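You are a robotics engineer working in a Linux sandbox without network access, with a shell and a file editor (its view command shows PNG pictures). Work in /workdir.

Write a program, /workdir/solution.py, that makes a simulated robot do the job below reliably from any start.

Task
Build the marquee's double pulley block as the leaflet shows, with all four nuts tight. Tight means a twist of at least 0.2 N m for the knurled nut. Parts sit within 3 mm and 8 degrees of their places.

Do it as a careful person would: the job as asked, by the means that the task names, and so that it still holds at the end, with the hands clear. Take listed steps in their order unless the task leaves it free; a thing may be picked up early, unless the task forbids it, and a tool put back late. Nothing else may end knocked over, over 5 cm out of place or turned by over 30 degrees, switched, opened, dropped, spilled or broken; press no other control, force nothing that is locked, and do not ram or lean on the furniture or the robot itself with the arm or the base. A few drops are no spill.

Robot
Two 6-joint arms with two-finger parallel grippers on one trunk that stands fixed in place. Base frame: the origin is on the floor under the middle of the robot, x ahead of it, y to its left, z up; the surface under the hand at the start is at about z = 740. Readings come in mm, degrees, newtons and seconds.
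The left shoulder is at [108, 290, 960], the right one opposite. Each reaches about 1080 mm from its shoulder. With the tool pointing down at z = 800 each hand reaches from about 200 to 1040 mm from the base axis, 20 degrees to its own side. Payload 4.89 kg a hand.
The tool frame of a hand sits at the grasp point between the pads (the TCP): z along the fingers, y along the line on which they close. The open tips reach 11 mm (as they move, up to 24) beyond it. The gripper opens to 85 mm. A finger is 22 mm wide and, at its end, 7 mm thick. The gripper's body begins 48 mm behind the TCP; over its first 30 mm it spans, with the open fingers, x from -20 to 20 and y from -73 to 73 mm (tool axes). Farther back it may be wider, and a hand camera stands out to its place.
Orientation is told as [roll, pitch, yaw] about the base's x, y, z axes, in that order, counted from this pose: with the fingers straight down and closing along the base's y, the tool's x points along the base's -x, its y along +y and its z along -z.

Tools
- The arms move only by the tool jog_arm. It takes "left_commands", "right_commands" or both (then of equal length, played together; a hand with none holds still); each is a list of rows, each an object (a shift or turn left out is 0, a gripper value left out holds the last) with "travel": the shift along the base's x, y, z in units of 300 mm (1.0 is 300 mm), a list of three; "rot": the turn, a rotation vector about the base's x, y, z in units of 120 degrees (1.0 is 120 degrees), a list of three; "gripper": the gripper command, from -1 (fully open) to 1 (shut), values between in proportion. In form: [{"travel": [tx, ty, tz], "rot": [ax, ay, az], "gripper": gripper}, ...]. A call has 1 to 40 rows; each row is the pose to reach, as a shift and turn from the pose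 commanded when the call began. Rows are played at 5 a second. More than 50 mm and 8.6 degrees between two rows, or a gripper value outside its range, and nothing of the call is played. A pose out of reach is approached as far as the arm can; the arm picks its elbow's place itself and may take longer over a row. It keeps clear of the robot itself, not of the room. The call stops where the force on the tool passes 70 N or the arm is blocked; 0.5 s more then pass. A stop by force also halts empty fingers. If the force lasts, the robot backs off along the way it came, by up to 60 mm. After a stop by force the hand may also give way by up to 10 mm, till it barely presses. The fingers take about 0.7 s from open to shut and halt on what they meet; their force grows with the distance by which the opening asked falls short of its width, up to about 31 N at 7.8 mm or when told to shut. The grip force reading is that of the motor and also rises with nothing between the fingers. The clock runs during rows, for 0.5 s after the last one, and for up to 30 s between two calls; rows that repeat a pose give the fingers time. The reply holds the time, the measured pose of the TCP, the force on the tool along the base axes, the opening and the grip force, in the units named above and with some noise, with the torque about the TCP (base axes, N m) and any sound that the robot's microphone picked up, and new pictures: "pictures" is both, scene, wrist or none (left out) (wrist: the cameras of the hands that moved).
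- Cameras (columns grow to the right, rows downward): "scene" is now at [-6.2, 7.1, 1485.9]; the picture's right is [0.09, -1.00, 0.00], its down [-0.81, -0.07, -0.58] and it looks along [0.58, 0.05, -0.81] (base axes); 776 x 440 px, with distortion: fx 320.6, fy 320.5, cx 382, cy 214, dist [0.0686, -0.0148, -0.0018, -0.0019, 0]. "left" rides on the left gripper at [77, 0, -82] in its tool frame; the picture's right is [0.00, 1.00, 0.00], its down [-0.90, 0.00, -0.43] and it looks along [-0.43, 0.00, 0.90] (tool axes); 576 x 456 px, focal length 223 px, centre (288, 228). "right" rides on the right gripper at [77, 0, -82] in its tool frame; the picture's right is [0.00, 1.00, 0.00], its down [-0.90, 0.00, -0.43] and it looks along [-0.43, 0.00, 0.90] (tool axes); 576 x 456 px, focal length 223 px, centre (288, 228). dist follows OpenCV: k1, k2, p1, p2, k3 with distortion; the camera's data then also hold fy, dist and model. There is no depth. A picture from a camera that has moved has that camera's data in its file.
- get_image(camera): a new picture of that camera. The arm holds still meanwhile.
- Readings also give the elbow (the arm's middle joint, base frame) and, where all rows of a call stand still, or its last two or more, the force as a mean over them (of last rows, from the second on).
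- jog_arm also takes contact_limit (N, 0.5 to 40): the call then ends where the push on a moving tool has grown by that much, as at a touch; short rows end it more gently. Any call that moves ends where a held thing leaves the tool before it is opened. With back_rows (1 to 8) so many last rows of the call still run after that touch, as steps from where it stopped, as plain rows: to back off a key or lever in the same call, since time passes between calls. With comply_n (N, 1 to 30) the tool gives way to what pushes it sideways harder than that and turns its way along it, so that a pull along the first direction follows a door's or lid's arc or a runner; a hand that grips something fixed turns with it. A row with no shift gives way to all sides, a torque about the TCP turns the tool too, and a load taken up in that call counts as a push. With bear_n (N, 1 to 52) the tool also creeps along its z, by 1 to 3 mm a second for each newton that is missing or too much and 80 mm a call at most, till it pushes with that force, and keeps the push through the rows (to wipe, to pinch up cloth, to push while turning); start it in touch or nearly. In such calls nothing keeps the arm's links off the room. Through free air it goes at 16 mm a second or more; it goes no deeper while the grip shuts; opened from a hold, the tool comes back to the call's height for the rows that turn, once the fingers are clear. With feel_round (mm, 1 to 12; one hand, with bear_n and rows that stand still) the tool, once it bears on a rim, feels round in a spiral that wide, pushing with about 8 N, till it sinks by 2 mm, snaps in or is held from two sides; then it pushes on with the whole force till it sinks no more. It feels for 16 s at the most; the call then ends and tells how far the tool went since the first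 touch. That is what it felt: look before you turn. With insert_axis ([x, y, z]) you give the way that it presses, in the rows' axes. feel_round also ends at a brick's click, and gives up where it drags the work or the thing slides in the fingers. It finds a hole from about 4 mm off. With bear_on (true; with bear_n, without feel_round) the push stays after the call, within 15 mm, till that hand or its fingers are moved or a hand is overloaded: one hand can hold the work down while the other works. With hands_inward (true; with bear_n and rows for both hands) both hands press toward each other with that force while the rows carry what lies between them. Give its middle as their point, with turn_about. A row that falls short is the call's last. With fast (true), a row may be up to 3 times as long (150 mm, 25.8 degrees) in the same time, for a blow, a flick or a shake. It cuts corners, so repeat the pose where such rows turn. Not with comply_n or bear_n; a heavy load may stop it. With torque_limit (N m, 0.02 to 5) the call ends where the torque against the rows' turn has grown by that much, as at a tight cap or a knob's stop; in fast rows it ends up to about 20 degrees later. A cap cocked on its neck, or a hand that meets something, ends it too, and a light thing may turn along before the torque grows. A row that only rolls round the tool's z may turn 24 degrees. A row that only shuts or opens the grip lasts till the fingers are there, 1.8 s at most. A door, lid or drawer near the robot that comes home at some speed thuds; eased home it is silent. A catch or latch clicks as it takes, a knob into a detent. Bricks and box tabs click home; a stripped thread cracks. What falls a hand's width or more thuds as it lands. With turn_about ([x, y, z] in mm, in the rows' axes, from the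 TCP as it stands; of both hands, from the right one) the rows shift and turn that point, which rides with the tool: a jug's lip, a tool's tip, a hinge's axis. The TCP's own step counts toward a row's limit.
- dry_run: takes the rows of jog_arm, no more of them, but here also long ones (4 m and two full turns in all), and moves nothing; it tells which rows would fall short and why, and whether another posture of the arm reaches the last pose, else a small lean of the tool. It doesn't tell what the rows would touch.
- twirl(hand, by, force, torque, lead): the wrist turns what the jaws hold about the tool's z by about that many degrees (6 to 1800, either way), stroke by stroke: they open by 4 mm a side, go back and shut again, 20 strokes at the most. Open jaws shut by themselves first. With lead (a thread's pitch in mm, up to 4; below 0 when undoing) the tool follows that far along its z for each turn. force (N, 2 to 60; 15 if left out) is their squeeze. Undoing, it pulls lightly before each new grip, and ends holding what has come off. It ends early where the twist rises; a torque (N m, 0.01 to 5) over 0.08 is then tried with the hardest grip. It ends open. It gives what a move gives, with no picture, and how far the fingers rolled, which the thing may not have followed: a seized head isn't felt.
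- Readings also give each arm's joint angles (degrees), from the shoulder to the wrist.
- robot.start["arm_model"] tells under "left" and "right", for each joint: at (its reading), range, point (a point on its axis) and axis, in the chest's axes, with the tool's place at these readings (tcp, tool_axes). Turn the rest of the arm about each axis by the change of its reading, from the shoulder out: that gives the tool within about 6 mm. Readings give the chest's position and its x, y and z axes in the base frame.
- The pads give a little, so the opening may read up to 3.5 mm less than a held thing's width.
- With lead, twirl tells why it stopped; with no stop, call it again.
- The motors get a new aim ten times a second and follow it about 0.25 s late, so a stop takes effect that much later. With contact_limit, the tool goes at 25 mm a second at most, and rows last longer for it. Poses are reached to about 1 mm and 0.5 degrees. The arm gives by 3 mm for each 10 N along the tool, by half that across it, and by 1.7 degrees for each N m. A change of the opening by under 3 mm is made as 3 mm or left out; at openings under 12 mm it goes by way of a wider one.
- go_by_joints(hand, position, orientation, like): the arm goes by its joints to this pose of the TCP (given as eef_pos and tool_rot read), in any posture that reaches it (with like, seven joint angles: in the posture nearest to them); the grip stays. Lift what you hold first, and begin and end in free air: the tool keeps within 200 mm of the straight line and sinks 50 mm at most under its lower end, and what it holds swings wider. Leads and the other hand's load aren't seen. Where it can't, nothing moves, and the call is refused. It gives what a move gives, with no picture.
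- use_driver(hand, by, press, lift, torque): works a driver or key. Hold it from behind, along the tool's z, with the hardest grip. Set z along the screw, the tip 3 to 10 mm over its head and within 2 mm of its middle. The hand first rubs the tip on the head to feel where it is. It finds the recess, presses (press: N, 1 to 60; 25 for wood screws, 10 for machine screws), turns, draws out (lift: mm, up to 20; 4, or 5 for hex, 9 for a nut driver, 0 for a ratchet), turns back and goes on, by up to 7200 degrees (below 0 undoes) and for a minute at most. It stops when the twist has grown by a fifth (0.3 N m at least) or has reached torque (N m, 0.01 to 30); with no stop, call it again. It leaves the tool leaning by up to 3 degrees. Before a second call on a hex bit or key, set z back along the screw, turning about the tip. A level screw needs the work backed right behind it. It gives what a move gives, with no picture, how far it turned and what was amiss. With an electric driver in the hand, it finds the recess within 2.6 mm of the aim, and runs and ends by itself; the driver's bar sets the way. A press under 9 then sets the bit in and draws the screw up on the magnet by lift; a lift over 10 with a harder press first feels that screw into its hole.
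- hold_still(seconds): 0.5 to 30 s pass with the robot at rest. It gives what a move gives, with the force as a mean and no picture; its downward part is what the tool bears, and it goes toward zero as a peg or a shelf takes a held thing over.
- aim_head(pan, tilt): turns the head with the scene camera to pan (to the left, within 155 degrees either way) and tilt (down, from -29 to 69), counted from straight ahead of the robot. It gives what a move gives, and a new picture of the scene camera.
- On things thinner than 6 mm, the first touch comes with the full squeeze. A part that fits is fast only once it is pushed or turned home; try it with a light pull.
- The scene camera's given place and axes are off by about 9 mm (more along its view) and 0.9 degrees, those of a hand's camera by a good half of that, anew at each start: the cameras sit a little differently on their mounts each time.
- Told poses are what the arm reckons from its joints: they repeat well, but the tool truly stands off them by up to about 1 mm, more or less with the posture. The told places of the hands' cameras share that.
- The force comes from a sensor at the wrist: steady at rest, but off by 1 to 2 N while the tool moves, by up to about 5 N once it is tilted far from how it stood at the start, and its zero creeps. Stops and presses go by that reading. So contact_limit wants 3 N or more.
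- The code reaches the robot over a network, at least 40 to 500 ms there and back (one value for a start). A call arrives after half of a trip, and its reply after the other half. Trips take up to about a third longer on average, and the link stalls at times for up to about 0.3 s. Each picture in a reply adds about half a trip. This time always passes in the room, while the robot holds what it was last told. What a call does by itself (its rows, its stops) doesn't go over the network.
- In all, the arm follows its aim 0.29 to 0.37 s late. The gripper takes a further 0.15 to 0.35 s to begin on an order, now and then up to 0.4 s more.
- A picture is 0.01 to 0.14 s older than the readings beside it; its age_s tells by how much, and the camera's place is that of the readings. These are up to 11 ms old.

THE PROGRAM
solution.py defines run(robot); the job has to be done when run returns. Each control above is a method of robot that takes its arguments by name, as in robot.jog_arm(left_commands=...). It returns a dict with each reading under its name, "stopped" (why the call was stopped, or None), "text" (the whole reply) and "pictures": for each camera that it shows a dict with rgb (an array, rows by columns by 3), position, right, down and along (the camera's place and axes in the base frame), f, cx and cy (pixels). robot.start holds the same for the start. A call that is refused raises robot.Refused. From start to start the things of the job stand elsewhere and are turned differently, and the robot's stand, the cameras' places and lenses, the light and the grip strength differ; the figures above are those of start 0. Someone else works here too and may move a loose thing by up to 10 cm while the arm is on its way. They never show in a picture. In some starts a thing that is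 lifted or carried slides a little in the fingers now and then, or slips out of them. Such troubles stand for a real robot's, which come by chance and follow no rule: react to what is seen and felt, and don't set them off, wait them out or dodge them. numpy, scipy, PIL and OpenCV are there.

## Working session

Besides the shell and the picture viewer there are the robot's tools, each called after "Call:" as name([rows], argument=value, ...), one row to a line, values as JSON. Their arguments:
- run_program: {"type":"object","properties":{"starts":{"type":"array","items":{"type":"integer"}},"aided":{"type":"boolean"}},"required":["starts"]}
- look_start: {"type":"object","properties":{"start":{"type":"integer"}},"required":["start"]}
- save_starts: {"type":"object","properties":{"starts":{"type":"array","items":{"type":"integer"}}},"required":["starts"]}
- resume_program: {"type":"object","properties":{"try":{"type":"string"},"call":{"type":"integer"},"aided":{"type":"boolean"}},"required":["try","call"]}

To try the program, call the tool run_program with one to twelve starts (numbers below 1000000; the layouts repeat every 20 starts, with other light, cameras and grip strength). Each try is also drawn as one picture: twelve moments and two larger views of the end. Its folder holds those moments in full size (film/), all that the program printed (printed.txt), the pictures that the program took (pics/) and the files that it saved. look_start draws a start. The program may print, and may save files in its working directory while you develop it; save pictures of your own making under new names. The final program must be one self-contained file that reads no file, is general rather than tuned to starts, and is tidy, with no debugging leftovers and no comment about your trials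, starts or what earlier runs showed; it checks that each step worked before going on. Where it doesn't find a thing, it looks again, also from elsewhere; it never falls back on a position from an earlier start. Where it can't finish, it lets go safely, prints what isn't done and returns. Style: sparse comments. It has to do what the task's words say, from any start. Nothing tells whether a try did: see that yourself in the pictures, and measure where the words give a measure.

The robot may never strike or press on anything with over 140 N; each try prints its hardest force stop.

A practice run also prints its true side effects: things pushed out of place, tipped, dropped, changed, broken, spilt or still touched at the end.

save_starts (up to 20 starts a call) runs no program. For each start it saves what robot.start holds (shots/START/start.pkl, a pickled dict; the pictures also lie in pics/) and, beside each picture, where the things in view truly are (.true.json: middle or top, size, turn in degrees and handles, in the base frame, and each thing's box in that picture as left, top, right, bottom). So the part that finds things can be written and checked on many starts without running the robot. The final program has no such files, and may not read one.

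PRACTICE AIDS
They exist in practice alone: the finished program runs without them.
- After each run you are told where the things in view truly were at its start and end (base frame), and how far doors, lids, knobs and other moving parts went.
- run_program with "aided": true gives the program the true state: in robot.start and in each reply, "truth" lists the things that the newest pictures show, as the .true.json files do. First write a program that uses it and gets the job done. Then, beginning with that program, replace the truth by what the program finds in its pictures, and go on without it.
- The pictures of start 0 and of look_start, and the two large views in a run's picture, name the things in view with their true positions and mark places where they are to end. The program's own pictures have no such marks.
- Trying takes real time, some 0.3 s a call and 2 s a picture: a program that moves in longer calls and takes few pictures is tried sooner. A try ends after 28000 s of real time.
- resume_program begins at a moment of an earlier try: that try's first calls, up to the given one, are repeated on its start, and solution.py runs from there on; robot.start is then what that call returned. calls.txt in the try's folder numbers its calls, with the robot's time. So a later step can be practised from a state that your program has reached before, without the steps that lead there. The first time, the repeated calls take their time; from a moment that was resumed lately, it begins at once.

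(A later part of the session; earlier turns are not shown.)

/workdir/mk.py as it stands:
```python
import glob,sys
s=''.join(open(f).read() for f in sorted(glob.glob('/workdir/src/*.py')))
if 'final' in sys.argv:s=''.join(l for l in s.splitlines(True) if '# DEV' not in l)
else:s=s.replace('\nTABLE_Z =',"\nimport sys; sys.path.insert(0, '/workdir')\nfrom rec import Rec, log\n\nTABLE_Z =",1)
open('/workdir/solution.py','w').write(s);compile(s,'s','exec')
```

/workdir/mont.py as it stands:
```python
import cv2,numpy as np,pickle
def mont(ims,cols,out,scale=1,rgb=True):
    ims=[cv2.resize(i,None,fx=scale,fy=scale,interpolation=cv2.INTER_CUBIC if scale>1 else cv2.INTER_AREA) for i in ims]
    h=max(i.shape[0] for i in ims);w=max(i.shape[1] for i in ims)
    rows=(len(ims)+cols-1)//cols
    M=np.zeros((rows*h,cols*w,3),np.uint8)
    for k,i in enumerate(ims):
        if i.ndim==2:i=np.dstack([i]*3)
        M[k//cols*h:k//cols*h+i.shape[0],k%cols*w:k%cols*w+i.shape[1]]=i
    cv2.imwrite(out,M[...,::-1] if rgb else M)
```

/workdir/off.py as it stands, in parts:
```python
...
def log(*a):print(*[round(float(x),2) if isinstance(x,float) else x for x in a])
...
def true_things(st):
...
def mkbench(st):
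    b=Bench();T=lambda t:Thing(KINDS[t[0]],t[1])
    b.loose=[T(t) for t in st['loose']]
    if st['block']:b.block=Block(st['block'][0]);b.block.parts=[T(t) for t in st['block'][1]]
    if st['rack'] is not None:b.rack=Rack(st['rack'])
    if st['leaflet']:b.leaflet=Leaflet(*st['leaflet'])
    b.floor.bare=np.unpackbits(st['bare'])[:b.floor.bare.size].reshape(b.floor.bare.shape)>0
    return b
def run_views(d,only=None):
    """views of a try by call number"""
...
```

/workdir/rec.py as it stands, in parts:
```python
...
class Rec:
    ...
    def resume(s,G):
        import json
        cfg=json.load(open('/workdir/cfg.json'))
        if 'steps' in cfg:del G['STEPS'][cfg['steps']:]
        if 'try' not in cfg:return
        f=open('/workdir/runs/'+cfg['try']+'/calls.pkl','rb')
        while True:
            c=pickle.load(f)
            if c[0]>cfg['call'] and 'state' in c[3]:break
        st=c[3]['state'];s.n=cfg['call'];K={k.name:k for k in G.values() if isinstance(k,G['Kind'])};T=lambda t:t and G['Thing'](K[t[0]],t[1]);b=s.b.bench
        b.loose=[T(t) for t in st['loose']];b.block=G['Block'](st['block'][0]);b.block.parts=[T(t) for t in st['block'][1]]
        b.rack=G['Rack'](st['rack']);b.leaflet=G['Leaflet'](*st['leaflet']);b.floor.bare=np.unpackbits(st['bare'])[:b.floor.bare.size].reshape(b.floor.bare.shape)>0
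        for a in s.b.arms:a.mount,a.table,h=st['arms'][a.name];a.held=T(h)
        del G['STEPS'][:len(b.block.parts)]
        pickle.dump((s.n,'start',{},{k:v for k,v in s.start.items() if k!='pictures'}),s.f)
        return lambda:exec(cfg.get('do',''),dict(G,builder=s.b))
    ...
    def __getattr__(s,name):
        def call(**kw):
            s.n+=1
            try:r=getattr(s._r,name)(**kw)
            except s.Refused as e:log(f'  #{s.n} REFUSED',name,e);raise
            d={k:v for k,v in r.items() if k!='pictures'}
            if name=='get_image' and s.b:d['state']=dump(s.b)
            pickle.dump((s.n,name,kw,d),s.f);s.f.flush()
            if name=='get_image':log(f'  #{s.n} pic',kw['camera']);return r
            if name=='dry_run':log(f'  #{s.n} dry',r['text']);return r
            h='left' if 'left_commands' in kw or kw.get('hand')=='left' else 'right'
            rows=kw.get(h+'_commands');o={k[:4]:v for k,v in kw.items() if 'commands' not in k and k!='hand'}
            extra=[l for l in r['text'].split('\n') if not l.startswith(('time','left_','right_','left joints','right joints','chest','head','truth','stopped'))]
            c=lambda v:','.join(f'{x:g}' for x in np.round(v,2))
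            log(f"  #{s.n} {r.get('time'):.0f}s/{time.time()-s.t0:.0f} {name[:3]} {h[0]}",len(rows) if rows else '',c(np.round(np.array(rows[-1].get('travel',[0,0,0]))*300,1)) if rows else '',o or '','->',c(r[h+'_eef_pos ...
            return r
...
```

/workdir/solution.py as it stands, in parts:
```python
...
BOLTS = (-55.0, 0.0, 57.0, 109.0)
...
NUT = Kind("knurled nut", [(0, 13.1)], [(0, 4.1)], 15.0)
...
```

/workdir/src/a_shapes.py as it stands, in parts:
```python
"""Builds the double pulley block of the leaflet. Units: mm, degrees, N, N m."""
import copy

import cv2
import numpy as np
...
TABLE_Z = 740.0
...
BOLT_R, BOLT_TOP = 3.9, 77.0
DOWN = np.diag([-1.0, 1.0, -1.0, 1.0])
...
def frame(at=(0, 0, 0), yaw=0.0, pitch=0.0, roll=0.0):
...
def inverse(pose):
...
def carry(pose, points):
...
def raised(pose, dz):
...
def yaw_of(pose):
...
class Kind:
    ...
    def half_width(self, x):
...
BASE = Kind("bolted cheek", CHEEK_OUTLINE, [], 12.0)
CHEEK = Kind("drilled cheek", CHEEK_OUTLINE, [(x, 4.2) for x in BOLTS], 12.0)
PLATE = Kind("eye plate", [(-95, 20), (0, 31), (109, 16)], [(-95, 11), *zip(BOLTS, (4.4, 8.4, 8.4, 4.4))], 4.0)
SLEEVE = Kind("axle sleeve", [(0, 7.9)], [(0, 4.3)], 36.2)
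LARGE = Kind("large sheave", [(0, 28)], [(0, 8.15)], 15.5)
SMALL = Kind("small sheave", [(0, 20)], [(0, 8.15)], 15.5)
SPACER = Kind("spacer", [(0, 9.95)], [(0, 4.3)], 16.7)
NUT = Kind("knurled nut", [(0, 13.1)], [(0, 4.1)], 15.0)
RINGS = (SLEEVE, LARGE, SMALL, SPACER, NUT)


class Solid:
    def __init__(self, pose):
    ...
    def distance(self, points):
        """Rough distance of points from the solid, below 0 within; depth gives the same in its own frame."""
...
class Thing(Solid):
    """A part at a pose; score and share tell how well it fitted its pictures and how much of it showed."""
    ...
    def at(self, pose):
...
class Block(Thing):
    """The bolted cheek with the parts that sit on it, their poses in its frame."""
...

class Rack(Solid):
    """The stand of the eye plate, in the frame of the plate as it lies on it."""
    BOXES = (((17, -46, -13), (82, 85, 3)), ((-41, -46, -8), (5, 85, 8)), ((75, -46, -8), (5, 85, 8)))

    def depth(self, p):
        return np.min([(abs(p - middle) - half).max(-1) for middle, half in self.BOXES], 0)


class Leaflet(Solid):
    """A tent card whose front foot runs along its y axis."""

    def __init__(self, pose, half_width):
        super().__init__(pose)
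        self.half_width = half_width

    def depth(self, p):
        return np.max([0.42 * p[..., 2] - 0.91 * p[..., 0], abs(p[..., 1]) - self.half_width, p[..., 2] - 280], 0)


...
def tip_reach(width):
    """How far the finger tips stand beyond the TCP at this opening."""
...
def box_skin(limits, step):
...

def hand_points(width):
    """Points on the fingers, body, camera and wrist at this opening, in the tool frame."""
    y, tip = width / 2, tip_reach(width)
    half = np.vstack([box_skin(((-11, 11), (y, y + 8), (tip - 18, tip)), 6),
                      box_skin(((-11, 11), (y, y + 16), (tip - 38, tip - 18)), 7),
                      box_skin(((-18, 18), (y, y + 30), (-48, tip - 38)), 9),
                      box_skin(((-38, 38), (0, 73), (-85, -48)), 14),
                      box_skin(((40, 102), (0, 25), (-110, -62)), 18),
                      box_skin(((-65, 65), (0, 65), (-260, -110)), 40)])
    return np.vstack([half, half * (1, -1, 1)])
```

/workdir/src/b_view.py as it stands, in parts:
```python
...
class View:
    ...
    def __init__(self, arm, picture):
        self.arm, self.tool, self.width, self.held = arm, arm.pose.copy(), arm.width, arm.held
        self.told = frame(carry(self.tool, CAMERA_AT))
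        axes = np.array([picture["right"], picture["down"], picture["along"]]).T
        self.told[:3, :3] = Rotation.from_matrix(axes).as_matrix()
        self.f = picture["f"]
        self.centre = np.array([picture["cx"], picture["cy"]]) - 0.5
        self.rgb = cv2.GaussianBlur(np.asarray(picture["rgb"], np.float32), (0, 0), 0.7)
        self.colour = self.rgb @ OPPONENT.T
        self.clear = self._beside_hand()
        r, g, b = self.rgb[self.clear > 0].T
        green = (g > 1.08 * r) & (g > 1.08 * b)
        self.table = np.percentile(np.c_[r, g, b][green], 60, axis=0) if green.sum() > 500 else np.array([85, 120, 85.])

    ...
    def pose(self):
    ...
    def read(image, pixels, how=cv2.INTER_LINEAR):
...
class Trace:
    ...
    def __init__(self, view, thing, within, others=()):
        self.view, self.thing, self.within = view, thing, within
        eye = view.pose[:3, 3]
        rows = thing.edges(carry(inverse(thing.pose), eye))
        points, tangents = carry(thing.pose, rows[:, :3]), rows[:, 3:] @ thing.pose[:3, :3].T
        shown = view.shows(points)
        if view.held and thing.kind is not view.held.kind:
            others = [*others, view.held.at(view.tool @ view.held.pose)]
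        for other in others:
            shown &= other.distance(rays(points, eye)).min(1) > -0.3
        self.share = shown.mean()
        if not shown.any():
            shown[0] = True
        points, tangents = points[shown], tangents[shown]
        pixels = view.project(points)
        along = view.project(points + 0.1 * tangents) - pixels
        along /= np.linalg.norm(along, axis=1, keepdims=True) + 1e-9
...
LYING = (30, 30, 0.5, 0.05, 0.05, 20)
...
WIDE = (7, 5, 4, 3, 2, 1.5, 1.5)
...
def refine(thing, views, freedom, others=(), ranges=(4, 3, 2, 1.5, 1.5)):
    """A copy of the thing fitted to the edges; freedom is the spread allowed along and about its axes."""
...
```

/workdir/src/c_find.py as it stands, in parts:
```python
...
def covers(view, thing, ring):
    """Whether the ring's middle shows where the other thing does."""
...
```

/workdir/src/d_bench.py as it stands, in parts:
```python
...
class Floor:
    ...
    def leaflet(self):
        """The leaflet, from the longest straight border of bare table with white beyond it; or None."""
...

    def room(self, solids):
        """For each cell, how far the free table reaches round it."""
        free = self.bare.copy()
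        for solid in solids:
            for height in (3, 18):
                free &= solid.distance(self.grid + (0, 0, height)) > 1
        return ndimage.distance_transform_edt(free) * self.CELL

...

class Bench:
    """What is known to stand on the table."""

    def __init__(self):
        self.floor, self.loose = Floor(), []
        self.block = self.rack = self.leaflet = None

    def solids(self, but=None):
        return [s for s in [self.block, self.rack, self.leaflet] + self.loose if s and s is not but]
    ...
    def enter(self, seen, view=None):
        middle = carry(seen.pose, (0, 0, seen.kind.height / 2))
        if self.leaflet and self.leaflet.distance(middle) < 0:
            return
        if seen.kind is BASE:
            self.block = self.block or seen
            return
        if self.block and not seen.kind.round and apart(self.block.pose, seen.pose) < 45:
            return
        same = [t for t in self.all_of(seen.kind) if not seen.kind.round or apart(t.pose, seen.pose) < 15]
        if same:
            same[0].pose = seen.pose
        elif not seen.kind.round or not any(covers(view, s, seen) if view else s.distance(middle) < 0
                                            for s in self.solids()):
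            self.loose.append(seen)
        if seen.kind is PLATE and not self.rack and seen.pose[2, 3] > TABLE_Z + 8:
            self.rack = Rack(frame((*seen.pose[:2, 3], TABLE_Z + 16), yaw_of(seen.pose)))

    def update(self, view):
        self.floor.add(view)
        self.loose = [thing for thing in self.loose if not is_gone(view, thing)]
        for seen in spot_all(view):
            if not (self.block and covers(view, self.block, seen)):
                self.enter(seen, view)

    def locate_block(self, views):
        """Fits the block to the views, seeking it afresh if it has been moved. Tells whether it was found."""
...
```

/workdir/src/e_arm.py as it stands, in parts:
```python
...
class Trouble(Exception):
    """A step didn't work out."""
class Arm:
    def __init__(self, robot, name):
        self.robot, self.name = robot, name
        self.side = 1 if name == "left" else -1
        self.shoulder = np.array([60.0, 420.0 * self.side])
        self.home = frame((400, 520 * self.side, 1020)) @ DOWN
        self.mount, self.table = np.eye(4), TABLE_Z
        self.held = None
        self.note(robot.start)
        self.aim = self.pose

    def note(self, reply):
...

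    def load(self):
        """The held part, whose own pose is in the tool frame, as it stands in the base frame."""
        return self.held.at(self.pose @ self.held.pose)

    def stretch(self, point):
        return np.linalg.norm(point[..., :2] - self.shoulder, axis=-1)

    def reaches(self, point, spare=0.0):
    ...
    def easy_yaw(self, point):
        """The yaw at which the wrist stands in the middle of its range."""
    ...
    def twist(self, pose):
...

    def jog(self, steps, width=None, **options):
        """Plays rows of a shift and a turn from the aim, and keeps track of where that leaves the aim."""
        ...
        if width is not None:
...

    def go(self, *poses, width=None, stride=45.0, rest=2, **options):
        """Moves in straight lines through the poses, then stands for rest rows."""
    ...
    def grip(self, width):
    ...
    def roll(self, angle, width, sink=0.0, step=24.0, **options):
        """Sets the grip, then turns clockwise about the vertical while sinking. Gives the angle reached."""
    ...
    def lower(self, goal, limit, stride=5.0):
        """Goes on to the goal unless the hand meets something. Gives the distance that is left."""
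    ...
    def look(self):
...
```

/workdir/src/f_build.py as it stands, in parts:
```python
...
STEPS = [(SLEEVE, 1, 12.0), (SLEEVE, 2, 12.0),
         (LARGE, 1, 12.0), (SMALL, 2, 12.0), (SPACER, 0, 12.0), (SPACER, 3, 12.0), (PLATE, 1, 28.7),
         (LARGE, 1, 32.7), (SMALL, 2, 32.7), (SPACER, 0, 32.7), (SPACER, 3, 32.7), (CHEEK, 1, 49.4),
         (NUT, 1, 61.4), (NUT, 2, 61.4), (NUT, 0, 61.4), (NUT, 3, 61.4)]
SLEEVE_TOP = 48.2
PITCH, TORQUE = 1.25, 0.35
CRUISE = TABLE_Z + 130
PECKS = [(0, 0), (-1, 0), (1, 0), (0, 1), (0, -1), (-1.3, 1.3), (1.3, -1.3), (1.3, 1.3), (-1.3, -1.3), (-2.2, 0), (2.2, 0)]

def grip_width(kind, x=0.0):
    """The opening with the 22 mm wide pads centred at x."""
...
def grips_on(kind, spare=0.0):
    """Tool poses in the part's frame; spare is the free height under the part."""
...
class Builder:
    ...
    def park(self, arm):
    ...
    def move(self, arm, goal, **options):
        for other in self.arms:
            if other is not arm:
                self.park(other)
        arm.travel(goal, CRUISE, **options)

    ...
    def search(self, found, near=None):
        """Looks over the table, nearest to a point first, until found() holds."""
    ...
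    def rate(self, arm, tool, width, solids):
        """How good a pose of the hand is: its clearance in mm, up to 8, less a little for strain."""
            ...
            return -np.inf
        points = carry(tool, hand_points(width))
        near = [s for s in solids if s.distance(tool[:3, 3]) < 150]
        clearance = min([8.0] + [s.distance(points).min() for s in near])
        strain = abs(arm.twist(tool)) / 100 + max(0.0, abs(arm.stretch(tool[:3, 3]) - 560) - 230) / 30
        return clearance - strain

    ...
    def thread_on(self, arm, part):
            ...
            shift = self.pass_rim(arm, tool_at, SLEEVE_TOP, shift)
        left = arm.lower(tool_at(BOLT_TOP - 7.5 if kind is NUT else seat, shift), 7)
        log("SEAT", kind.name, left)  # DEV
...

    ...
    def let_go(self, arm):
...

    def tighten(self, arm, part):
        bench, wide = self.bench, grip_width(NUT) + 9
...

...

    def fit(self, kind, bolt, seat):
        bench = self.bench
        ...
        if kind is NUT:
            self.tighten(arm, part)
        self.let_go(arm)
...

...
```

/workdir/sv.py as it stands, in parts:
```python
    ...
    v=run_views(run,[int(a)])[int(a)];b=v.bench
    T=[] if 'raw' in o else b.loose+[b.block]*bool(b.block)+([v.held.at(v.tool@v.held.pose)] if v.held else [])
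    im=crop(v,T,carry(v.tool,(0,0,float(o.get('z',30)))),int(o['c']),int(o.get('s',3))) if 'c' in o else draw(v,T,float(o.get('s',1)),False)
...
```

```bash
cd /workdir; L=runs/009_start20/log.txt; awk '/===== knurled nut 1/,/===== knurled nut 2/' $L | sed "s/{'.*} //; s/jog //" | awk '/SEAT/,0' | cut -c1-175 | head -90; grep -E "^stroke|^=====" $L | awk '{printf "%s ", ($1=="stroke")? $2"/"$4 : "\n"$0}'
```

```text
SEAT knurled nut 0.89
  #316 704s/42 l 3 0,0,0  -> 699.5,111.4,836.9 0.1,0.4,-7.3 F -0.07,0.05,-1.04 M 0.01,-0.02,-0.01 w 35.3  
  #317 pic left
block [699.   111.31 740.61] -167.54 q 0.83 0.81
nut axis [698.98 111.32 831.05] [699.5 111.4 836.9]
  #318 707s/46 l 7 0,0,-0 -> 699.3,111.4,837 0,0.2,105 F -0.2,-0.4,-0.2 M 0.07,-0.02,-0.01 w 35.3  
  #319 709s/47 l 3 -0.5,0,3  -> 699.3,111.3,839.5 0,0.2,104.9 F -0.09,-0.22,-0.48 M 0.02,-0.03,-0.01 w 35.3  
  #320 714s/63 l 12 0,0,-0.8 -> 699.5,111.7,839 0.1,0.1,-134.9 F 0.3,-0.3,-0.3 M 0.03,-0.03,0 w 26.1  
stroke 239.84 239.84 7.77
  #321 718s/69 l 13 0,0,-0 -> 699.1,111.5,838.8 -0.2,-0.1,104.9 F -0.2,-0.6,-0.4 M 0.08,-0.02,-0.02 w 35.3  
  #322 723s/85 l 12 0,0,-0.8 -> 699.1,111.3,837.9 0,-0.1,-135.2 F 0.2,0.2,-0.1 M 0,0.05,0 w 25.7  
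stroke 240.08 479.92 6.93
  #323 728s/91 l 13 0,0,-0 -> 699.1,111.2,838.2 0.1,-0.1,104.8 F 0.2,-0.1,-0.1 M 0.02,0.04,-0.01 w 35.3  
  #324 733s/111 l 12 0,0,-0.8 -> 699.1,111.5,837.5 0.2,0.1,-135.3 F 0.2,-0.3,0.7 M 0.05,-0.06,0 w 26.1  
stroke 240.12 720.04 6.1
  #325 737s/118 l 13 0,0,-0 -> 698.9,111.4,836.9 -0.1,-0.1,105.1 F -0.3,0,0 M 0.01,-0.03,-0.01 w 35.3  
  #326 742s/134 l 12 0,0,-0.8 -> 699,111.2,836.3 0.1,0,-134.7 F 0.3,0,-0.1 M 0.02,0.04,0 w 26.1  
stroke 239.79 959.83 5.27
  #327 746s/141 l 12 0,0,-0 -> 698.9,111,836.6 -0.3,0,105.2 F 0.1,-0.6,0 M 0.09,0.02,-0.01 w 35.3  
  #328 751s/158 l 12 0,0,-0.8 -> 699.2,111.4,835.8 0,-0.2,-135 F 0.6,-0.3,-0.1 M 0.02,0.02,0.01 w 25.7  
stroke 240.24 1200.07 4.43
  #329 755s/163 l 12 0,0,-0 -> 699,111.3,835.7 0.1,0.1,105 F 0.2,0.1,-0.2 M 0,0.02,-0.01 w 35.3  
  #330 760s/180 l 12 0,0,-0.8 -> 698.8,111.4,834.5 0.2,0,-134.8 F 0.1,0.1,-0.2 M 0.01,0.02,-0.02 w 26.1  
stroke 239.8 1439.87 3.6
  #331 764s/188 l 12 0,0,-0 -> 698.7,111.3,834.5 -0.1,0.1,105.1 F 0.2,-0.4,-0.5 M 0.06,0.04,-0.01 w 35.3  
  #332 769s/205 l 12 0,0,-0.8 -> 699,111.3,834.1 0,0,-135.2 F 0.3,0.1,-0.5 M 0.01,0.06,0 w 26.1  
stroke 240.31 1680.18 2.77
  #333 773s/210 l 13 0,0,-0 -> 698.9,111.2,834.2 0.1,0,104.9 F 0.2,-0.1,-0.5 M 0.01,0.02,-0.01 w 35.3  
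  #334 779s/229 l 12 0,0,-0.8 -> 698.9,111.6,833.2 0,0.1,-134.8 F 0,-0.2,-0.4 M 0.06,-0.04,-0.02 w 25.7  
stroke 239.73 1919.91 1.93
  #335 783s/234 l 12 0,0,-0 -> 698.7,111.5,833.2 0.2,0.2,105 F 0.2,-0.2,-0.1 M 0.03,0.03,0 w 35.3  
  #336 788s/251 l 12 0,0,-0.8 -> 698.6,111.4,832.4 -0.1,0.1,-133.5 F 0.2,-0.5,-0.1 M 0.06,0.02,-0.03 w 26.1 stopped in row 12 (left hand): the torque grew by the amount asked 
stroke 238.49 2158.4 1.11
  #337 pic left
block [698.64 111.58 740.11] -167.55 q 0.77 0.68
  #338 792s/259 l 9 0,0,-0 -> 698.5,111.3,832.5 -0.1,0.1,25.4 F 0.4,-0.4,0.3 M 0.06,0.07,-0.01 w 35.3  
  #339 794s/261 l 3 0.3,-0.1,-1.3  -> 698.7,111.2,831.6 -0.1,0.1,25.3 F 0.26,-0.56,-0.1 M 0.06,0.04,0 w 35.3  
  #340 796s/267 l 3 0,0,0  -> 699.3,111.2,831.6 0,0.1,25.3 F -0.14,0.11,0.17 M 0.08,0.05,0 w 25.7  
  #341 799s/276 l 7 -0,0.1,-6.2  -> 699.4,111.2,831.6 0,0,25.3 F -3.11,1.17,12.6 M 0.08,0.14,0 w 25.7  
  #342 pic left
block [698.77 110.79 740.16] -167.69 q 0.77 0.78
  #343 802s/288 l 4 0,0,-0 -> 699.3,111.1,831.6 -0.2,-0.4,20.2 F -0.9,0.8,13.5 M 0.12,0.05,0.04 w 25.7  
  #344 804s/296 l 4 0,0,-0 -> 699.4,111,831.5 -0.1,-0.2,15.5 F -1.5,1.5,13.7 M 0.04,-0.08,0.04 w 25.7  
  #345 806s/303 l 4 0,0,-0 -> 699.5,110.9,831.5 -0.2,-0.2,10.3 F -0.7,0.8,11.6 M 0.08,-0.06,0.05 w 25.7  
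  #346 808s/313 l 4 0,0,-0 -> 699.5,110.8,831.5 -0.2,-0.3,5.2 F -0.7,1.1,11.8 M 0.05,-0.07,0.06 w 25.7  
  #347 810s/323 l 4 0,0,-0 -> 699.5,110.7,831.4 -0.2,-0.2,0.4 F -0.5,0.6,12.3 M 0.12,-0.01,0.05 w 25.7  
  #348 812s/332 l 4 0,0,-0 -> 699.5,110.8,831.4 -0.3,-0.3,-4.6 F 0,-1.8,11.6 M 0.09,-0.04,0.07 w 25.7  
  #349 814s/344 l 4 0,0,-0 -> 699.4,110.8,831.4 -0.3,-0.4,-9.8 F 0.3,-1.4,11.6 M 0.05,0.08,0.06 w 25.7  
  #350 816s/354 l 4 0,0,-0 -> 699.5,110.7,831.3 -0.2,-0.3,-14.6 F -0.3,-1.8,11.4 M 0.13,-0.06,0.07 w 25.7  
  #351 818s/362 l 4 0,0,-0 -> 699.6,110.4,831.2 -0.1,-0.2,-19.7 F 0.3,-1.8,11.3 M -0.03,0.06,0.07 w 25.7  
  #352 819s/369 l 4 0,0,-0 -> 699.6,110.4,831.1 -0.1,-0.2,-24.8 F -0.1,-1.2,11.7 M -0.13,0.02,0.06 w 25.7  
  #353 821s/377 l 4 0,0,-0 -> 699.5,110.5,831.1 -0.2,-0.4,-29.6 F -0.3,-1.4,11.9 M 0.03,-0.06,0.07 w 25.7  
  #354 823s/386 l 4 0,0,-0 -> 699.5,110.5,831 -0.1,-0.3,-34.6 F -0.6,-1.5,11.5 M 0.04,-0.12,0.08 w 25.7  
  #355 825s/396 l 4 0,0,-0 -> 699.5,110.4,830.9 0,-0.1,-39.7 F -3.3,-1.2,11.8 M -0.05,-0.01,0.08 w 25.7  
  #356 827s/406 l 4 0,0,-0 -> 699.5,110.3,830.9 0,-0.1,-44.6 F -3.2,-1.3,12.5 M -0.01,0.03,0.1 w 25.7  
  #357 pic left
block [698.89 111.27 739.91] -167.91 q 0.69 0.83
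  #358 830s/420 l 5 0,0,6  -> 699.1,110.9,831 0,-0.1,-44.6 F 0.95,-1.17,0.27 M 0.01,-0.03,0.02 w 25.7  
  #359 833s/423 l 5 0,0,-0 -> 699.1,110.8,831 0,-0.1,25.1 F -0.4,0,0 M 0,-0.05,0 w 35.6  
  #360 835s/424 l 3 -0.1,0.2,0  -> 699.1,110.8,831 0,-0.1,25 F -0.22,-0.23,0.08 M 0.01,-0.03,0.01 w 35.6  
  #361 837s/429 l 3 0,0,0  -> 699.1,111.6,831 0,-0.1,24.9 F 0.06,0.15,0.17 M 0.06,0,-0.03 w 25.7  
  #362 839s/435 l 6 -0.1,0,-6  -> 699.2,111.6,831 0,-0.1,24.9 F -2.91,1.42,12.45 M 0.07,0.08,-0.02 w 25.7  
  #363 pic left
block [698.74 111.57 740.39] -168.08 q 0.69 0.78
  #364 842s/450 l 4 0,0,-0 -> 699.3,111.4,830.9 0,-0.1,20.4 F -3,1.6,12.9 M 0.03,0.09,0.07 w 25.7  
  #365 844s/457 l 4 0,0,-0 -> 699.4,111.3,830.9 0,-0.2,15.3 F -2.7,1.8,12.4 M 0,0.14,0.09 w 25.7  
  #366 846s/466 l 4 0,0,-0 -> 699.4,111.3,830.9 0,-0.2,10.4 F 0.1,0.7,11.6 M 0.13,0.01,0.13 w 25.7  
  #367 848s/473 l 4 0,0,-0 -> 699.5,111.2,830.8 0,-0.1,5.4 F 0.2,0.8,11.9 M 0.11,0.04,0.11 w 25.7  
  #368 850s/480 l 4 0,0,-0 -> 699.4,111.1,830.8 -0.1,-0.3,0.2 F 0.2,1.2,12 M 0.04,0.1,0.13 w 25.7  
  #369 852s/487 l 4 0,0,-0 -> 699.4,111.1,830.7 -0.1,-0.2,-4.6 F -1,1.6,12.1 M 0.03,-0.11,0.16 w 25.7  
  #370 854s/496 l 4 0,0,-0 -> 699.4,111,830.7 -0.1,-0.3,-9.5 F -0.2,1.1,12.2 M 0.06,0.04,0.13 w 25.7  
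  #371 856s/505 l 4 0,0,-0 -> 699.4,111.1,830.6 -0.2,-0.3,-14.7 F 0.6,-1.4,11.8 M 0.04,0.08,0.17 w 25.7  
  #372 858s/514 l 4 0,0,-0 -> 699.5,111,830.5 -0.3,-0.2,-19.5 F 0.1,-1.3,11.6 M 0.07,-0.04,0.16 w 25.7  
  #373 860s/521 l 4 0,0,-0 -> 699.4,110.9,830.4 -0.1,-0.1,-24.7 F 0,-0.9,11.6 M 0.01,-0.06,0.14 w 25.7  
  #374 862s/528 l 4 0,0,-0 -> 699.4,110.9,830.3 -0.1,-0.1,-29.5 F 1.1,-1.3,10.2 M -0.07,0.13,0.19 w 25.7  
  #375 864s/536 l 4 0,0,-0 -> 699.4,110.9,830.2 0,-0.2,-34.5 F 0.8,-2,10 M 0,0.11,0.22 w 25.7  
  #376 866s/543 l 4 0,0,-0 -> 699.1,110.9,830.4 -0.2,-0.4,-39.5 F 0.9,-1.7,9.3 M 0.03,0.04,0.23 w 25.7  
  #377 868s/553 l 4 0,0,-0 -> 699.1,110.9,830.1 0,-0.3,-44.5 F 0.2,-1.2,9.7 M -0.02,-0.06,0.22 w 26.1  
  #378 pic left
block [698.64 111.56 739.99] -168.68 q 0.67 0.81
  #379 872s/570 l 5 0,0,6  -> 699.2,111.6,830.1 0,0,-44.9 F 0.08,-0.39,0.03 M 0.06,-0.05,0.02 w 26.1  
  #380 876s/576 l 3 0,0,0  -> 699.2,111.5,831 0,0,-44.9 F 0.04,-0.01,-1.09 M 0.09,-0.01,-0.01 w 35.3  
  #381 878s/578 l 4 0,0,39.1  -> 698.7,111.3,870.3 0,0,-44.9 F -0.09,-0.21,-0.44 M 0.02,-0.01,-0.02 w 35.3  
  #382 pic left
block [698.57 112.1  739.92] -168.89 q 0.79 0.9
CHECK [ 0.15 -0.05  0.    0.    0.    0.  ] 0.93 1.0
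===== knurled nut 2 61.4

===== knurled nut 1 61.4 239.84/7.77 240.08/6.93 240.12/6.1 239.79/5.27 240.24/4.43 239.8/3.6 240.31/2.77 239.73/1.93 238.49/1.11 
===== knurled nut 2 61.4 239.93/7.77 240.14/6.93 239.98/6.1 240.22/5.27 240.1/4.43 240.02/3.6 116.69/3.19 240.21/2.36 19.4/2.29 240.01/1.46 226.32/0.67 
===== knurled nut 0 61.4 239.79/7.77 240.03/6.93 240.19/6.1 239.75/5.27 239.87/4.43 240.1/3.6 240.26/2.77 239.71/1.93 240.04/1.1 59.99/0.89 
===== knurled nut 3 61.4 240.13/7.77 239.87/6.93 239.89/6.1 240.02/5.27 240.03/4.43 239.99/3.6 239.9/2.77 240.12/1.93 240.31/1.1 29.68/1.0 
```

```bash
cd /workdir && python - <<'E'
import re
for l in open('runs/009_start20/log.txt'):
    if l.startswith('====='):print('\n'+l.strip())
    elif l.startswith('block'):print('\n   ',l.strip()[5:],end=' | ')
    elif 'fast' in l and 'torq' not in l and re.search(r'w 2[56]',l):
        m=re.search(r'-> (\S+) (\S+) F (\S+) M (\S+)',l);print(m[3].split(',')[2]+'/'+m[4].split(',')[2],end=' ')
E
tail -3 runs/009_start20/log.txt | cut -c1-60; grep "^  #.*s/" runs/009_start20/log.txt | tail -1 | cut -c1-40; grep -v "^truly" runs/009_start20/printed.txt | head
```

```text
===== knurled nut 1 61.4

     [699.05 110.99 740.37] -167.47 q 0.85 0.67 | 
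     [699.   111.31 740.61] -167.54 q 0.83 0.81 | 
     [698.64 111.58 740.11] -167.55 q 0.77 0.68 | 
     [698.77 110.79 740.16] -167.69 q 0.77 0.78 | 13.5/0.04 13.7/0.04 11.6/0.05 11.8/0.06 12.3/0.05 11.6/0.07 11.6/0.06 11.4/0.07 11.3/0.07 11.7/0.06 11.9/0.07 11.5/0.08 11.8/0.08 12.5/0.1 
     [698.89 111.27 739.91] -167.91 q 0.69 0.83 | 
     [698.74 111.57 740.39] -168.08 q 0.69 0.78 | 12.9/0.07 12.4/0.09 11.6/0.13 11.9/0.11 12/0.13 12.1/0.16 12.2/0.13 11.8/0.17 11.6/0.16 11.6/0.14 10.2/0.19 10/0.22 9.3/0.23 9.7/0.22 
     [698.64 111.56 739.99] -168.68 q 0.67 0.81 | 
     [698.57 112.1  739.92] -168.89 q 0.79 0.9 | 
===== knurled nut 2 61.4

     [697.91 111.6  740.04] -168.72 q 0.79 0.58 | 
     [697.61 111.61 740.14] -169.01 q 0.69 0.72 | 
     [697.2  112.5  740.15] -169.46 q 0.64 0.56 | 
     [695.66 110.86 738.98] -170.4 q 0.51 0.88 | 
     [694.2  109.46 740.16] -169.59 q 0.67 0.9 | 
     [697.26 111.74 740.33] -169.53 q 0.75 0.96 | 
     [697.96 111.94 739.85] -169.59 q 0.76 0.65 | 11.3/0.06 11.4/0.07 11.1/0.12 11.2/0.12 10.6/0.09 8.2/0.13 8.9/0.17 8.7/0.19 9/0.22 7.2/0.26 7.6/0.22 6.4/0.21 7/0.15 5.4/0.19 
     [698.16 111.25 740.14] -170.01 q 0.7 0.76 | 
     [698.29 111.75 739.81] -170.94 q 0.76 0.65 | 9.1/0.11 9.4/0.17 7.6/0.26 6.8/0.2 6.6/0.14 4.6/0.23 5.3/0.27 4.1/0.29 3.8/0.26 3.3/0.25 4.2/0.26 4/0.27 4/0.25 4/0.25 
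     [697.38 115.04 740.01] -170.53 q 0.22 0.72 | 
     [645.08 101.92 739.43] -20.64 q 0.25 0.69 | 
     [696.64  79.11 740.07] 157.59 q 0.7 0.55 | 
     [692.83  77.2  740.13] 158.87 q 0.86 0.69 | 
===== knurled nut 0 61.4

     [693.84  77.86 739.59] 158.82 q 0.73 0.65 | 
     [693.04  74.89 739.79] 157.68 q 0.63 0.75 | 
     [692.63  76.14 739.46] 157.83 q 0.73 0.84 | 
     [692.82  75.45 739.59] 157.65 q 0.66 0.84 | 13.1/0.01 11.8/0.03 12.5/0.09 11.4/0.11 11.6/0.2 10.3/0.19 9.6/0.2 10/0.2 9.3/0.22 9.6/0.19 9.7/0.23 8.9/0.18 9.4/0.19 10.4/0.17 
     [693.85  74.89 739.69] 156.53 q 0.08 0.73 | 
     [713.15 108.99 739.66] -64.72 q 0.26 0.7 | 
     [790.72 139.11 739.21] -84.52 q 0.22 0.73 | 
     [733.21 156.5  739.29] -105.29 q 0.21 0.85 | 
     [694.41  76.78 739.44] 156.07 q 0.13 0.84 | 
     [708.37 113.29 739.61] -72.55 q 0.22 0.92 | 
     [725.95  68.63 739.51] 108.02 q 0.17 0.88 | 
     [681.71  60.32 739.27] 84.2 q 0.18 1.0 | 13.1/0.19 9.8/0.22 9.4/0.19 8.3/0.15 8.3/0.2 7.3/0.22 7.8/0.16 7.4/0.19 7.6/0.22 9.5/0.19 7.5/0.18 7/0.22 6.9/0.2 7.9/0.2 
     [694.14  74.59 739.69] 156.74 q 0.08 0.72 | 
     [759.8  115.2  739.16] -107.91 q 0.28 0.89 | 
     [745.07  67.66 740.33] 70.44 q 0.23 0.82 | 
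     [780.36 215.8  739.74] -97.03 q 0.24 0.55 | 
     [691.52  79.84 739.74] 154.87 q 0.12 0.85 | 
     [761.27 108.92 739.73] 77.69 q 0.75 0.98 | 
===== knurled nut 3 61.4

     [761.54 108.97 739.25] 77.53 q 0.71 0.55 | 
     [761.37 109.63 740.28] 76.99 q 0.65 0.6 | 
     [760.58 109.26 739.52] 76.54 q 0.66 0.58 | 
     [761.14 109.7  740.25] 76.43 q 0.65 0.73 | 12.5/0.14 11.5/0.2 11.4/0.29 10.1/0.19 9/0.13 6.9/0.11 7.6/0.16 7.6/0.26 5.1/0.24 4.9/0.13 4.3/0.12 4/0.29 4/0.24 3.8/0.25 
     [762.02 108.96 739.84] 76.27 q 0.22 0.65 | 
     [741.72 115.51 740.17] 64.06 q 0.76 0.87 | 
     [741.14 117.74 739.79] 64.53 q 0.64 0.68 | 10.3/0.23 8.9/0.27 6.8/0.19 7.2/0.15 6.7/0.26 5.8/0.19 5.1/0.25 5.7/0.27 5.2/0.23 5.2/0.23 5/0.28 5.4/0.28 4.6/0.21 3.1/0.15 
     [741.18 115.63 739.86] 64.26 q 0.13 0.88 | 
     [700.29 148.99 739.61] 35.51 q 0.73 0.74 | 
     [701.25 150.49 740.08] 35.71 q 0.74 1.0 |   #636 pic left
block [701.25 150.49 740.08] 35.71 q 0.74 1.0
CHECK [-0.04  0.29  0.   -0.   -0.   -0.  ] 0.93 1.0
  #635 1550s/2294 jog l 4 0,0,39.3  -> 7
```

```bash
cd /workdir && cat > t7.py <<'E'
from off import *
for run,items in (('008_20',((323,1),(325,1),(327,1),(356,2),(358,2),(360,2),(399,0),(401,0),(403,0),(431,3),(433,3),(435,3))),('009_20',((317,1),(337,1),(357,1),(378,1),(382,1)))):
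  V=run_views(run,[i[0] for i in items])
  for n,b in items:
    v=V[n];B=refine(v.bench.block,[v],LYING,ranges=WIDE)
    fs=[refine(Thing(NUT,B.pose@frame((BOLTS[b],0,61.4+g))),[v],(.01,.01,5,.01,.01,.01)) for g in(0,3,6,9)]
    f=max(fs,key=lambda f:f.score);log(run,n,b,B.score,(inverse(B.pose)@f.pose)[2,3]-61.4,f.score)
E
python t7.py
```

```text
008_20 323 1 0.86 4.36 0.75
008_20 325 1 0.81 2.09 0.82
008_20 327 1 0.82 -0.36 0.8
008_20 356 2 0.72 4.95 0.75
008_20 358 2 0.72 2.56 0.85
008_20 360 2 0.69 -0.36 0.72
008_20 399 0 0.8 4.41 0.83
008_20 401 0 0.84 1.93 0.82
008_20 403 0 0.85 -1.1 0.75
008_20 431 3 0.83 4.93 0.85
008_20 433 3 0.8 2.46 0.8
008_20 435 3 0.84 -0.32 0.88
009_20 317 1 0.83 7.14 0.72
009_20 337 1 0.77 -0.49 0.84
009_20 357 1 0.71 -0.01 0.78
009_20 378 1 0.69 0.05 0.82
009_20 382 1 0.78 -0.14 0.95
```

```bash
cd /workdir && python - <<'E'
s=open('src/a_shapes.py').read()
a=s.index('class Rack(');b=s.index('class Leaflet(')
s=s[:a]+'''class Boxes(Solid):
    def __init__(self, pose, limits):
        super().__init__(pose)
        self.limits = np.array(limits, float)

    def depth(self, p):
        return np.min([np.maximum(box[:, 0] - p, p - box[:, 1]).max(-1) for box in self.limits], 0)


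'''+s[b:]
s=s.replace("RINGS = (SLEEVE, LARGE, SMALL, SPACER, NUT)\n","""RINGS = (SLEEVE, LARGE, SMALL, SPACER, NUT)
# the eye plate's rest, in the frame of the plate as it lies on it
REST = (((-65, 99), (-131, 39), (-16, -10)), ((-46, -36), (-131, 39), (-16, 0)), ((70, 80), (-131, 39), (-16, 0)))
""")
s=s[:s.index('def hand_points(')]+'''def hand_boxes(width):
    """The fingers, body, camera and wrist at this opening, in the tool frame."""
    y, tip = width / 2, tip_reach(width)
    finger = [((-11, 11), (y, y + 8), (tip - 18, tip)), ((-11, 11), (y, y + 16), (tip - 38, tip - 18)),
              ((-18, 18), (y, y + 30), (-48, tip - 38))]
    return finger + [(x, (-high, -low), z) for x, (low, high), z in finger] + [
        ((-38, 38), (-73, 73), (-110, -48)), ((38, 102), (-25, 25), (-110, -62)), ((-60, 60), (-60, 60), (-280, -110))]


def hand_points(width):
    return np.vstack([box_skin(box, 6 if box[2][0] > -60 else 18) for box in hand_boxes(width)])


def clearance(tool, width, solids, most):
    points = carry(tool, hand_points(width))
    return min([most] + [s.distance(points).min() for s in solids if s.distance(tool[:3, 3]) < 200])


'''
s=s.replace("import copy\n","import copy\nfrom functools import lru_cache\n").replace("def hand_points(","@lru_cache\ndef hand_points(")
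open('src/a_shapes.py','w').write(s)
s=open('src/d_bench.py').read()
s=s.replace("Rack(frame((*seen.pose[:2, 3], TABLE_Z + 16), yaw_of(seen.pose)))","Boxes(frame((*seen.pose[:2, 3], TABLE_Z + 16), yaw_of(seen.pose)), REST)")
open('src/d_bench.py','w').write(s)
for f in('rec.py','off.py'):
    s=open(f).read();s=s.replace("G['Rack'](st['rack'])","G['Boxes'](st['rack'],G['REST'])").replace("Rack(st['rack'])","Boxes(st['rack'],REST)");open(f,'w').write(s)
s=open('rec.py').read()
s=s.replace("log(f'  #{s.n} pic',kw['camera']);","log(f'  #{s.n} pic',kw['camera'],*[(t['name'][:7],t['centre'],t['yaw']) for t in r.get('truth',[]) if t['name'][:4] in('knur','bolt') and t['centre'][2]>770]);")
open('rec.py','w').write(s)
s=open('src/e_arm.py').read()
s=s.replace("        self.held = None\n","        self.held, self.bearing = None, False\n")
s=s.replace('''    def jog(self''','''    def twisted(self, point, twist):
        return frame(point, self.easy_yaw(point) + twist) @ DOWN

    def bones(self, tool):
        """Points along the wrist and roughly along the forearm."""
        wrist = carry(tool, (0, 0, -250))
        elbow = np.r_[(wrist[:2] + self.shoulder) / 2, 1300]
        return np.vstack([np.linspace(carry(tool, (0, 0, -150)), wrist, 4), np.linspace(wrist, elbow, 10)])

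    def jog(self''')
open('src/e_arm.py','w').write(s)

s=open('src/f_build.py').read()
s=s.replace("            if other is not arm:\n","            if other is not arm and not other.bearing:\n")
s=s.replace('''        points = carry(tool, hand_points(width))
        near = [s for s in solids if s.distance(tool[:3, 3]) < 150]
        clearance = min([8.0] + [s.distance(points).min() for s in near])
''','').replace("return clearance - strain","return clearance(tool, width, solids, 8.0) - strain")
s=s.replace("BOLT_TOP - 7.5 if kind is NUT","BOLT_TOP - 8 if kind is NUT")
s=s.replace("PITCH, TORQUE = 1.25, 0.35\n","PITCH, TORQUE = 1.25, 0.35\nNUT_OPEN = 35.0\n")
a=s.index('    def tighten(');b=s.index('    def fit(')
s=s[:a]+'''    # -------- nuts

    def nut_gap(self, view, nut):
        """How far a nut on its bolt stands over its seat."""
        if not self.bench.locate_block([view]):
            raise Trouble("the block isn't where it was")
        seat = self.bench.block.pose @ nut.pose
        fits = [refine(nut.at(raised(seat, gap)), [view], (0.01, 0.01, 5, 0.01, 0.01, 0.01)) for gap in (0, 3, 6, 9)]
        best = max(fits, key=lambda fit: fit.score)
        log("GAP", best.pose[2, 3] - seat[2, 3], best.score)  # DEV
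        if best.score < 0.45:
            raise Trouble("the nut isn't on its bolt")
        return best.pose[2, 3] - seat[2, 3]

    def nut_grasp(self, nut, gap=0.0):
        return carry(self.bench.block.pose @ nut.pose, (0, 0, tip_reach(grip_width(NUT)) + 3 + max(gap, 0.0)))

    def stroke(self, arm, point, solids, longest):
        """The twist to begin at and the length of the longest stroke that keeps the hand clear."""
        twists = np.arange(-150, 151, 10)
        room = [clearance(arm.twisted(point, twist), NUT_OPEN, solids, 40.0) for twist in twists]
        for count in range(longest // 10, 3, -1):
            windows = [(min(room[i - count:i + 1]) - abs(twists[i] - 5 * count) / 50, twists[i])
                       for i in range(count, len(twists))]
            if max(windows)[0] > 8:
                log("stroke", max(windows), count)  # DEV
                return max(windows)[1], 10 * count
        raise Trouble("there is no room to turn the nut")

    def run_down(self, arm, nut):
        """Spins the nut down, with a light grip, till it is just short of its seat."""
        arm.grip(NUT_OPEN)
        arm.held = None
        for _ in range(4):
            gap = self.nut_gap(arm.look(), nut)
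            if gap < 1.0:
                return
            first, length = self.stroke(arm, self.nut_grasp(nut), self.bench.solids(but=self.bench.block), 290)
            gap = min(gap, 7.5)
            while gap > 0.45:
                arm.roll(arm.twist(arm.aim) - first, NUT_OPEN)
                start = arm.twisted(self.nut_grasp(nut, gap), first)
                if np.linalg.norm((start - arm.aim)[:3, 3]) > 0.7:
                    arm.go(start)
                sink = min(gap - 0.3, length / 360 * PITCH)
                arm.roll(sink / PITCH * 360, grip_width(NUT) - 3, sink, torque_limit=0.12)
                gap = 0.0 if arm.stopped else gap - sink
            arm.grip(NUT_OPEN)
        raise Trouble("the nut doesn't run down")

    def holds(self, nuts, bolt):
        """Ways (turning arm, holding arm, its pose) to bear on a bolt's end while the nuts are turned, best first."""
        bench, ways = self.bench, []
        spot = carry(bench.block.pose, (BOLTS[bolt], 0, BOLT_TOP))
        grasps = [self.nut_grasp(nut) for nut in nuts]
        for turner, holder in (self.arms, self.arms[::-1]):
            if not all(turner.reaches(grasp) for grasp in grasps):
                continue
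            bones = np.vstack([turner.bones(turner.twisted(grasp, 0)) for grasp in grasps])
            for lean in (-30, 30, 45):
                for yaw in range(0, 360, 15):
                    tool = frame(spot, yaw, lean) @ DOWN @ frame((11 * np.sign(lean), 0, -tip_reach(0)))
                    if not holder.reaches(carry(tool, (0, 0, -250)), 40) or abs(holder.twist(tool)) > 140:
                        continue
                    points = carry(tool, hand_points(0))
                    room = min(s.distance(points[hand_points(0)[:, 2] < -10]).min() for s in bench.solids())
                    hands = min(np.linalg.norm((points - grasp)[:, :2], axis=1).min() for grasp in grasps)
                    arms = np.linalg.norm(holder.bones(tool)[:, None] - bones, axis=2).min()
                    if room > 10:
                        ways.append((min(room, 20) + min(hands, 95) + min(arms, 260) / 3 - abs(lean) / 5, turner, holder, tool))
                        ways[-1] += ((room, hands, arms, lean, yaw),)  # DEV
        ways.sort(key=lambda way: -way[0])
        log("holds", *[(round(w[0]), w[1].name, np.round(w[4])) for w in ways[:3]])  # DEV
        return [way[1:4] for way in ways]

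    def hold_down(self, arm, tool):
        self.move(arm, raised(tool, 25), width=0)
        free = arm.force[2]
        if not 3 < arm.lower(raised(tool, -7), 4, stride=3) < 11:
            raise Trouble("the holding hand didn't meet the block")
        arm.go(raised(arm.aim, -6), stride=1.5)
        arm.bearing = True
        if arm.force[2] - free < 7:
            raise Trouble("the holding hand doesn't bear on the block")

    def tighten(self, arm, nut, holder):
        solids = self.bench.solids(but=self.bench.block) + [Boxes(holder.pose, hand_boxes(0))]
        first, length = self.stroke(arm, self.nut_grasp(nut), solids, 100)
        self.move(arm, arm.twisted(self.nut_grasp(nut, 22), first), width=NUT_OPEN)
        gap = self.nut_gap(arm.look(), nut)
        arm.go(arm.twisted(self.nut_grasp(nut, 20), first))
        arm.lower(arm.twisted(self.nut_grasp(nut), first), 6)
        for _ in range(5):
            arm.grip(0)
            for _ in range(4):
                arm.roll(length / 4, 0, step=6, torque_limit=TORQUE)
            arm.look()
            arm.roll(arm.twist(arm.aim) - first, NUT_OPEN)
        arm.note(self.robot.twirl(hand=arm.name, by=60, force=15, torque=0.3, lead=PITCH))
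        arm.look()
        self.let_go(arm)

    def tighten_pair(self, nuts, bolt):
        turner, holder, tool = self.holds(nuts, bolt)[0]
        self.hold_down(holder, tool)
        for nut in nuts:
            self.tighten(turner, nut, holder)
        self.park(turner)
        holder.bearing = False
        self.let_go(holder)

'''+s[b:]
s=s.replace("self.tighten(arm, part)","self.run_down(arm, part)")
open('src/f_build.py','w').write(s)
E
python mk.py; cat > t9.py <<'E'
from off import *
class R:pass
for i in range(20):
    r=R();r.start=pickle.load(open(f'shots/{i}/start.pkl','rb'));B=Builder(r);b=B.bench
    b.block=Block([t for t in true_things(i) if t.kind is BASE][0].pose);b.block.parts=[Thing(k,frame((BOLTS[j],0,z))) for k,j,z in STEPS]
    xs=max(carry(b.block.pose,(x,0,0))[0] for x in BOLTS);b.leaflet=Leaflet(frame((max(xs+45,700),100,740)),400)
    N={round(p.pose[0,3]):p for p in b.block.parts if p.kind is NUT};print(i,round(yaw_of(b.block.pose)),end=' ')
    globals()['log']=lambda *a:print(a[1],end=' ')
    for nuts,bolt in(((N[-55],N[0]),3),((N[57],N[109]),0)):
        t,h,tool=B.holds(nuts,bolt)[0]
        for n in nuts:
            globals()['log'],l=lambda *a:print(round(a[1][0]),a[2],end='|'),log
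            B.stroke(t,B.nut_grasp(n),[b.leaflet,Boxes(tool,hand_boxes(0))],100);globals()['log']=l
    print()
E
time python t9.py | sed 's/array//g; s/  */ /g'
```

```text
0 -168 holds (166, 'left', ([ 29., 90., 187., -30., 15.])) (166, 'left', ([ 23., 82., 219., 45., 165.])) (164, 'left', ([ 29., 88., 184., -30., 30.]))
stroke (np.float64(24.161917864920188), np.int64(60)) 10
stroke (np.float64(17.680570607080902), np.int64(-30)) 10
holds (125, 'right', ([ 20., 54., 179., 45., 90.])) (116, 'right', ([ 16., 52., 163., -30., 255.])) (116, 'right', ([ 16., 52., 163., 30., 75.]))Traceback (most recent call last):
  File "/workdir/t9.py", line 13, in <module>
    B.stroke(t,B.nut_grasp(n),[b.leaflet,Boxes(tool,hand_boxes(0))],100);globals()['log']=l
    ~~~~~~~~^^^^^^^^^^^^^^^^^^^^^^^^^^^^^^^^^^^^^^^^^^^^^^^^^^^^^^^^^^^^
  File "<string>", line 1053, in stroke
off.Trouble: there is no room to turn the nut

real	0m0.497s
user	0m0.637s
sys	0m0.032s
```

```bash
cd /workdir && python - <<'E'
s=open('src/a_shapes.py').read()
s=s.replace("((-60, 60), (-60, 60), (-280, -110))","((-48, 48), (-48, 48), (-280, -110))")
open('src/a_shapes.py','w').write(s)
s=open('src/d_bench.py').read()
a=s.index('    def room(');b=s.index('class Bench')
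s=s[:a]+'''    def free_places(self, kind, solids, wish, yaws, margin):
        """Poses for a part with a margin of free table round it, the nearest to a point first."""
        free = ndimage.binary_fill_holes(self.bare)
        for solid in solids:
            for height in (3, 18):
                free &= solid.distance(self.grid + (0, 0, height)) > 1
        room = ndimage.distance_transform_edt(np.pad(free, 1))[1:-1, 1:-1] * self.CELL
        spots = self.grid[::4, ::4][room[::4, ::4] > kind.radius + margin]
        spine = np.linspace(kind.discs[0, 0], kind.discs[-1, 0], 8)
        for at in spots[np.argsort(np.linalg.norm(spots[:, :2] - wish[:2], axis=1))]:
            for yaw in yaws:
                cells = (carry(frame(at, yaw), np.outer(spine, (1, 0, 0))) - self.grid[0, 0])[:, :2] / self.CELL
                if (ndimage.map_coordinates(room, cells.T, order=0) > kind.half_width(spine) + margin).all():
                    yield frame(at, yaw)


'''+s[b:]
s=s.replace("""            if not (self.block and covers(view, self.block, seen)):
""","""            if not any(covers(view, other, seen) for other in (self.block, view.load) if other):
""")
open('src/d_bench.py','w').write(s)
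s=open('src/b_view.py').read()
s=s.replace("self.arm, self.tool, self.width, self.held = arm, arm.pose.copy(), arm.width, arm.held\n","self.arm, self.tool, self.width = arm, arm.pose.copy(), arm.width\n        self.load = arm.held and arm.held.at(arm.pose @ arm.held.pose)\n")
s=s.replace("""        if view.held and thing.kind is not view.held.kind:
            others = [*others, view.held.at(view.tool @ view.held.pose)]
""","""        if view.load and thing.kind is not view.load.kind:
            others = [*others, view.load]
""")
open('src/b_view.py','w').write(s)
s=open('sv.py').read();s=s.replace("([v.held.at(v.tool@v.held.pose)] if v.held else [])","([v.load] if v.load else [])");open('sv.py','w').write(s)
s=open('src/e_arm.py').read()
a=s.index('    def load(');b=s.index('    def stretch(')
open('src/e_arm.py','w').write(s[:a]+s[b:])
s=open('src/f_build.py').read()
s=s.replace('''    def holds(self''','''    def square_up(self):
        """Lays the block crosswise and in the open, unless it lies so, where a hand can work on either end."""
        bench = self.bench

        def handy(pose):
            ends = sorted(carry(pose, [(BOLTS[0], 0, 0), (BOLTS[3], 0, 0)]), key=lambda end: -end[1])
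            middle = np.mean(ends, 0)
            return (abs(abs(yaw_of(pose)) - 90) < 25 and abs(middle[1]) < 160
                    and all(arm.reaches(point, 50) for arm, end in zip(self.arms, ends) for point in (end, middle))
                    and (not bench.leaflet or bench.leaflet.distance(ends).min() > 80))

        if handy(bench.block.pose):
            return
        places = bench.floor.free_places(PLATE, bench.solids(but=bench.block), bench.block.pose[:3, 3],
                                         [np.copysign(90, yaw_of(bench.block.pose))], 25)
        goal = next((pose for pose in places if all(handy(frame(step) @ pose) for step in ((15, 15, 0), (15, -15, 0)))), None)
        if goal is None:
            return
        grips = [raised(grip, 42) for grip in grips_on(CHEEK)[:2]]
        _, arm, grip = max(((sum(self.rate(arm, pose @ grip, 75, bench.solids(but=bench.block))
                                 for pose in (bench.block.pose, goal)), arm, grip)
                            for arm in self.arms for grip in grips), key=lambda way: way[0])
        self.move(arm, raised(bench.block.pose @ grip, 60), width=78)
        if not bench.locate_block([arm.look()]):
            raise Trouble("the block isn't where it was")
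        arm.go(raised(bench.block.pose @ grip, 30))
        if arm.lower(bench.block.pose @ grip, 6) > 2:
            raise Trouble("the fingers met something beside the block")
        arm.grip(0)
        arm.go(raised(arm.aim, 22), raised(goal @ grip, 22), stride=12)
        bench.block.pose = arm.pose @ inverse(grip)
        arm.lower(raised(arm.aim, arm.table - bench.block.pose[2, 3] - 1), 6, stride=3)
        arm.grip(78)
        self.let_go(arm)
        if not bench.locate_block([arm.look()]) or not handy(bench.block.pose):
            raise Trouble("the block didn't come to lie crosswise")

    def holds(self''')
s+='''    nuts = sorted((p for p in builder.bench.block.parts if p.kind is NUT), key=lambda p: p.pose[0, 3])
    builder.square_up()
    builder.tighten_pair(nuts[:1], 3)
    builder.tighten_pair(nuts[1:], 0)
'''
open('src/f_build.py','w').write(s)
E
python mk.py; echo '{"try":"008_start20","call":302,"steps":14}' > cfg.json
```

```text
(no output)
```

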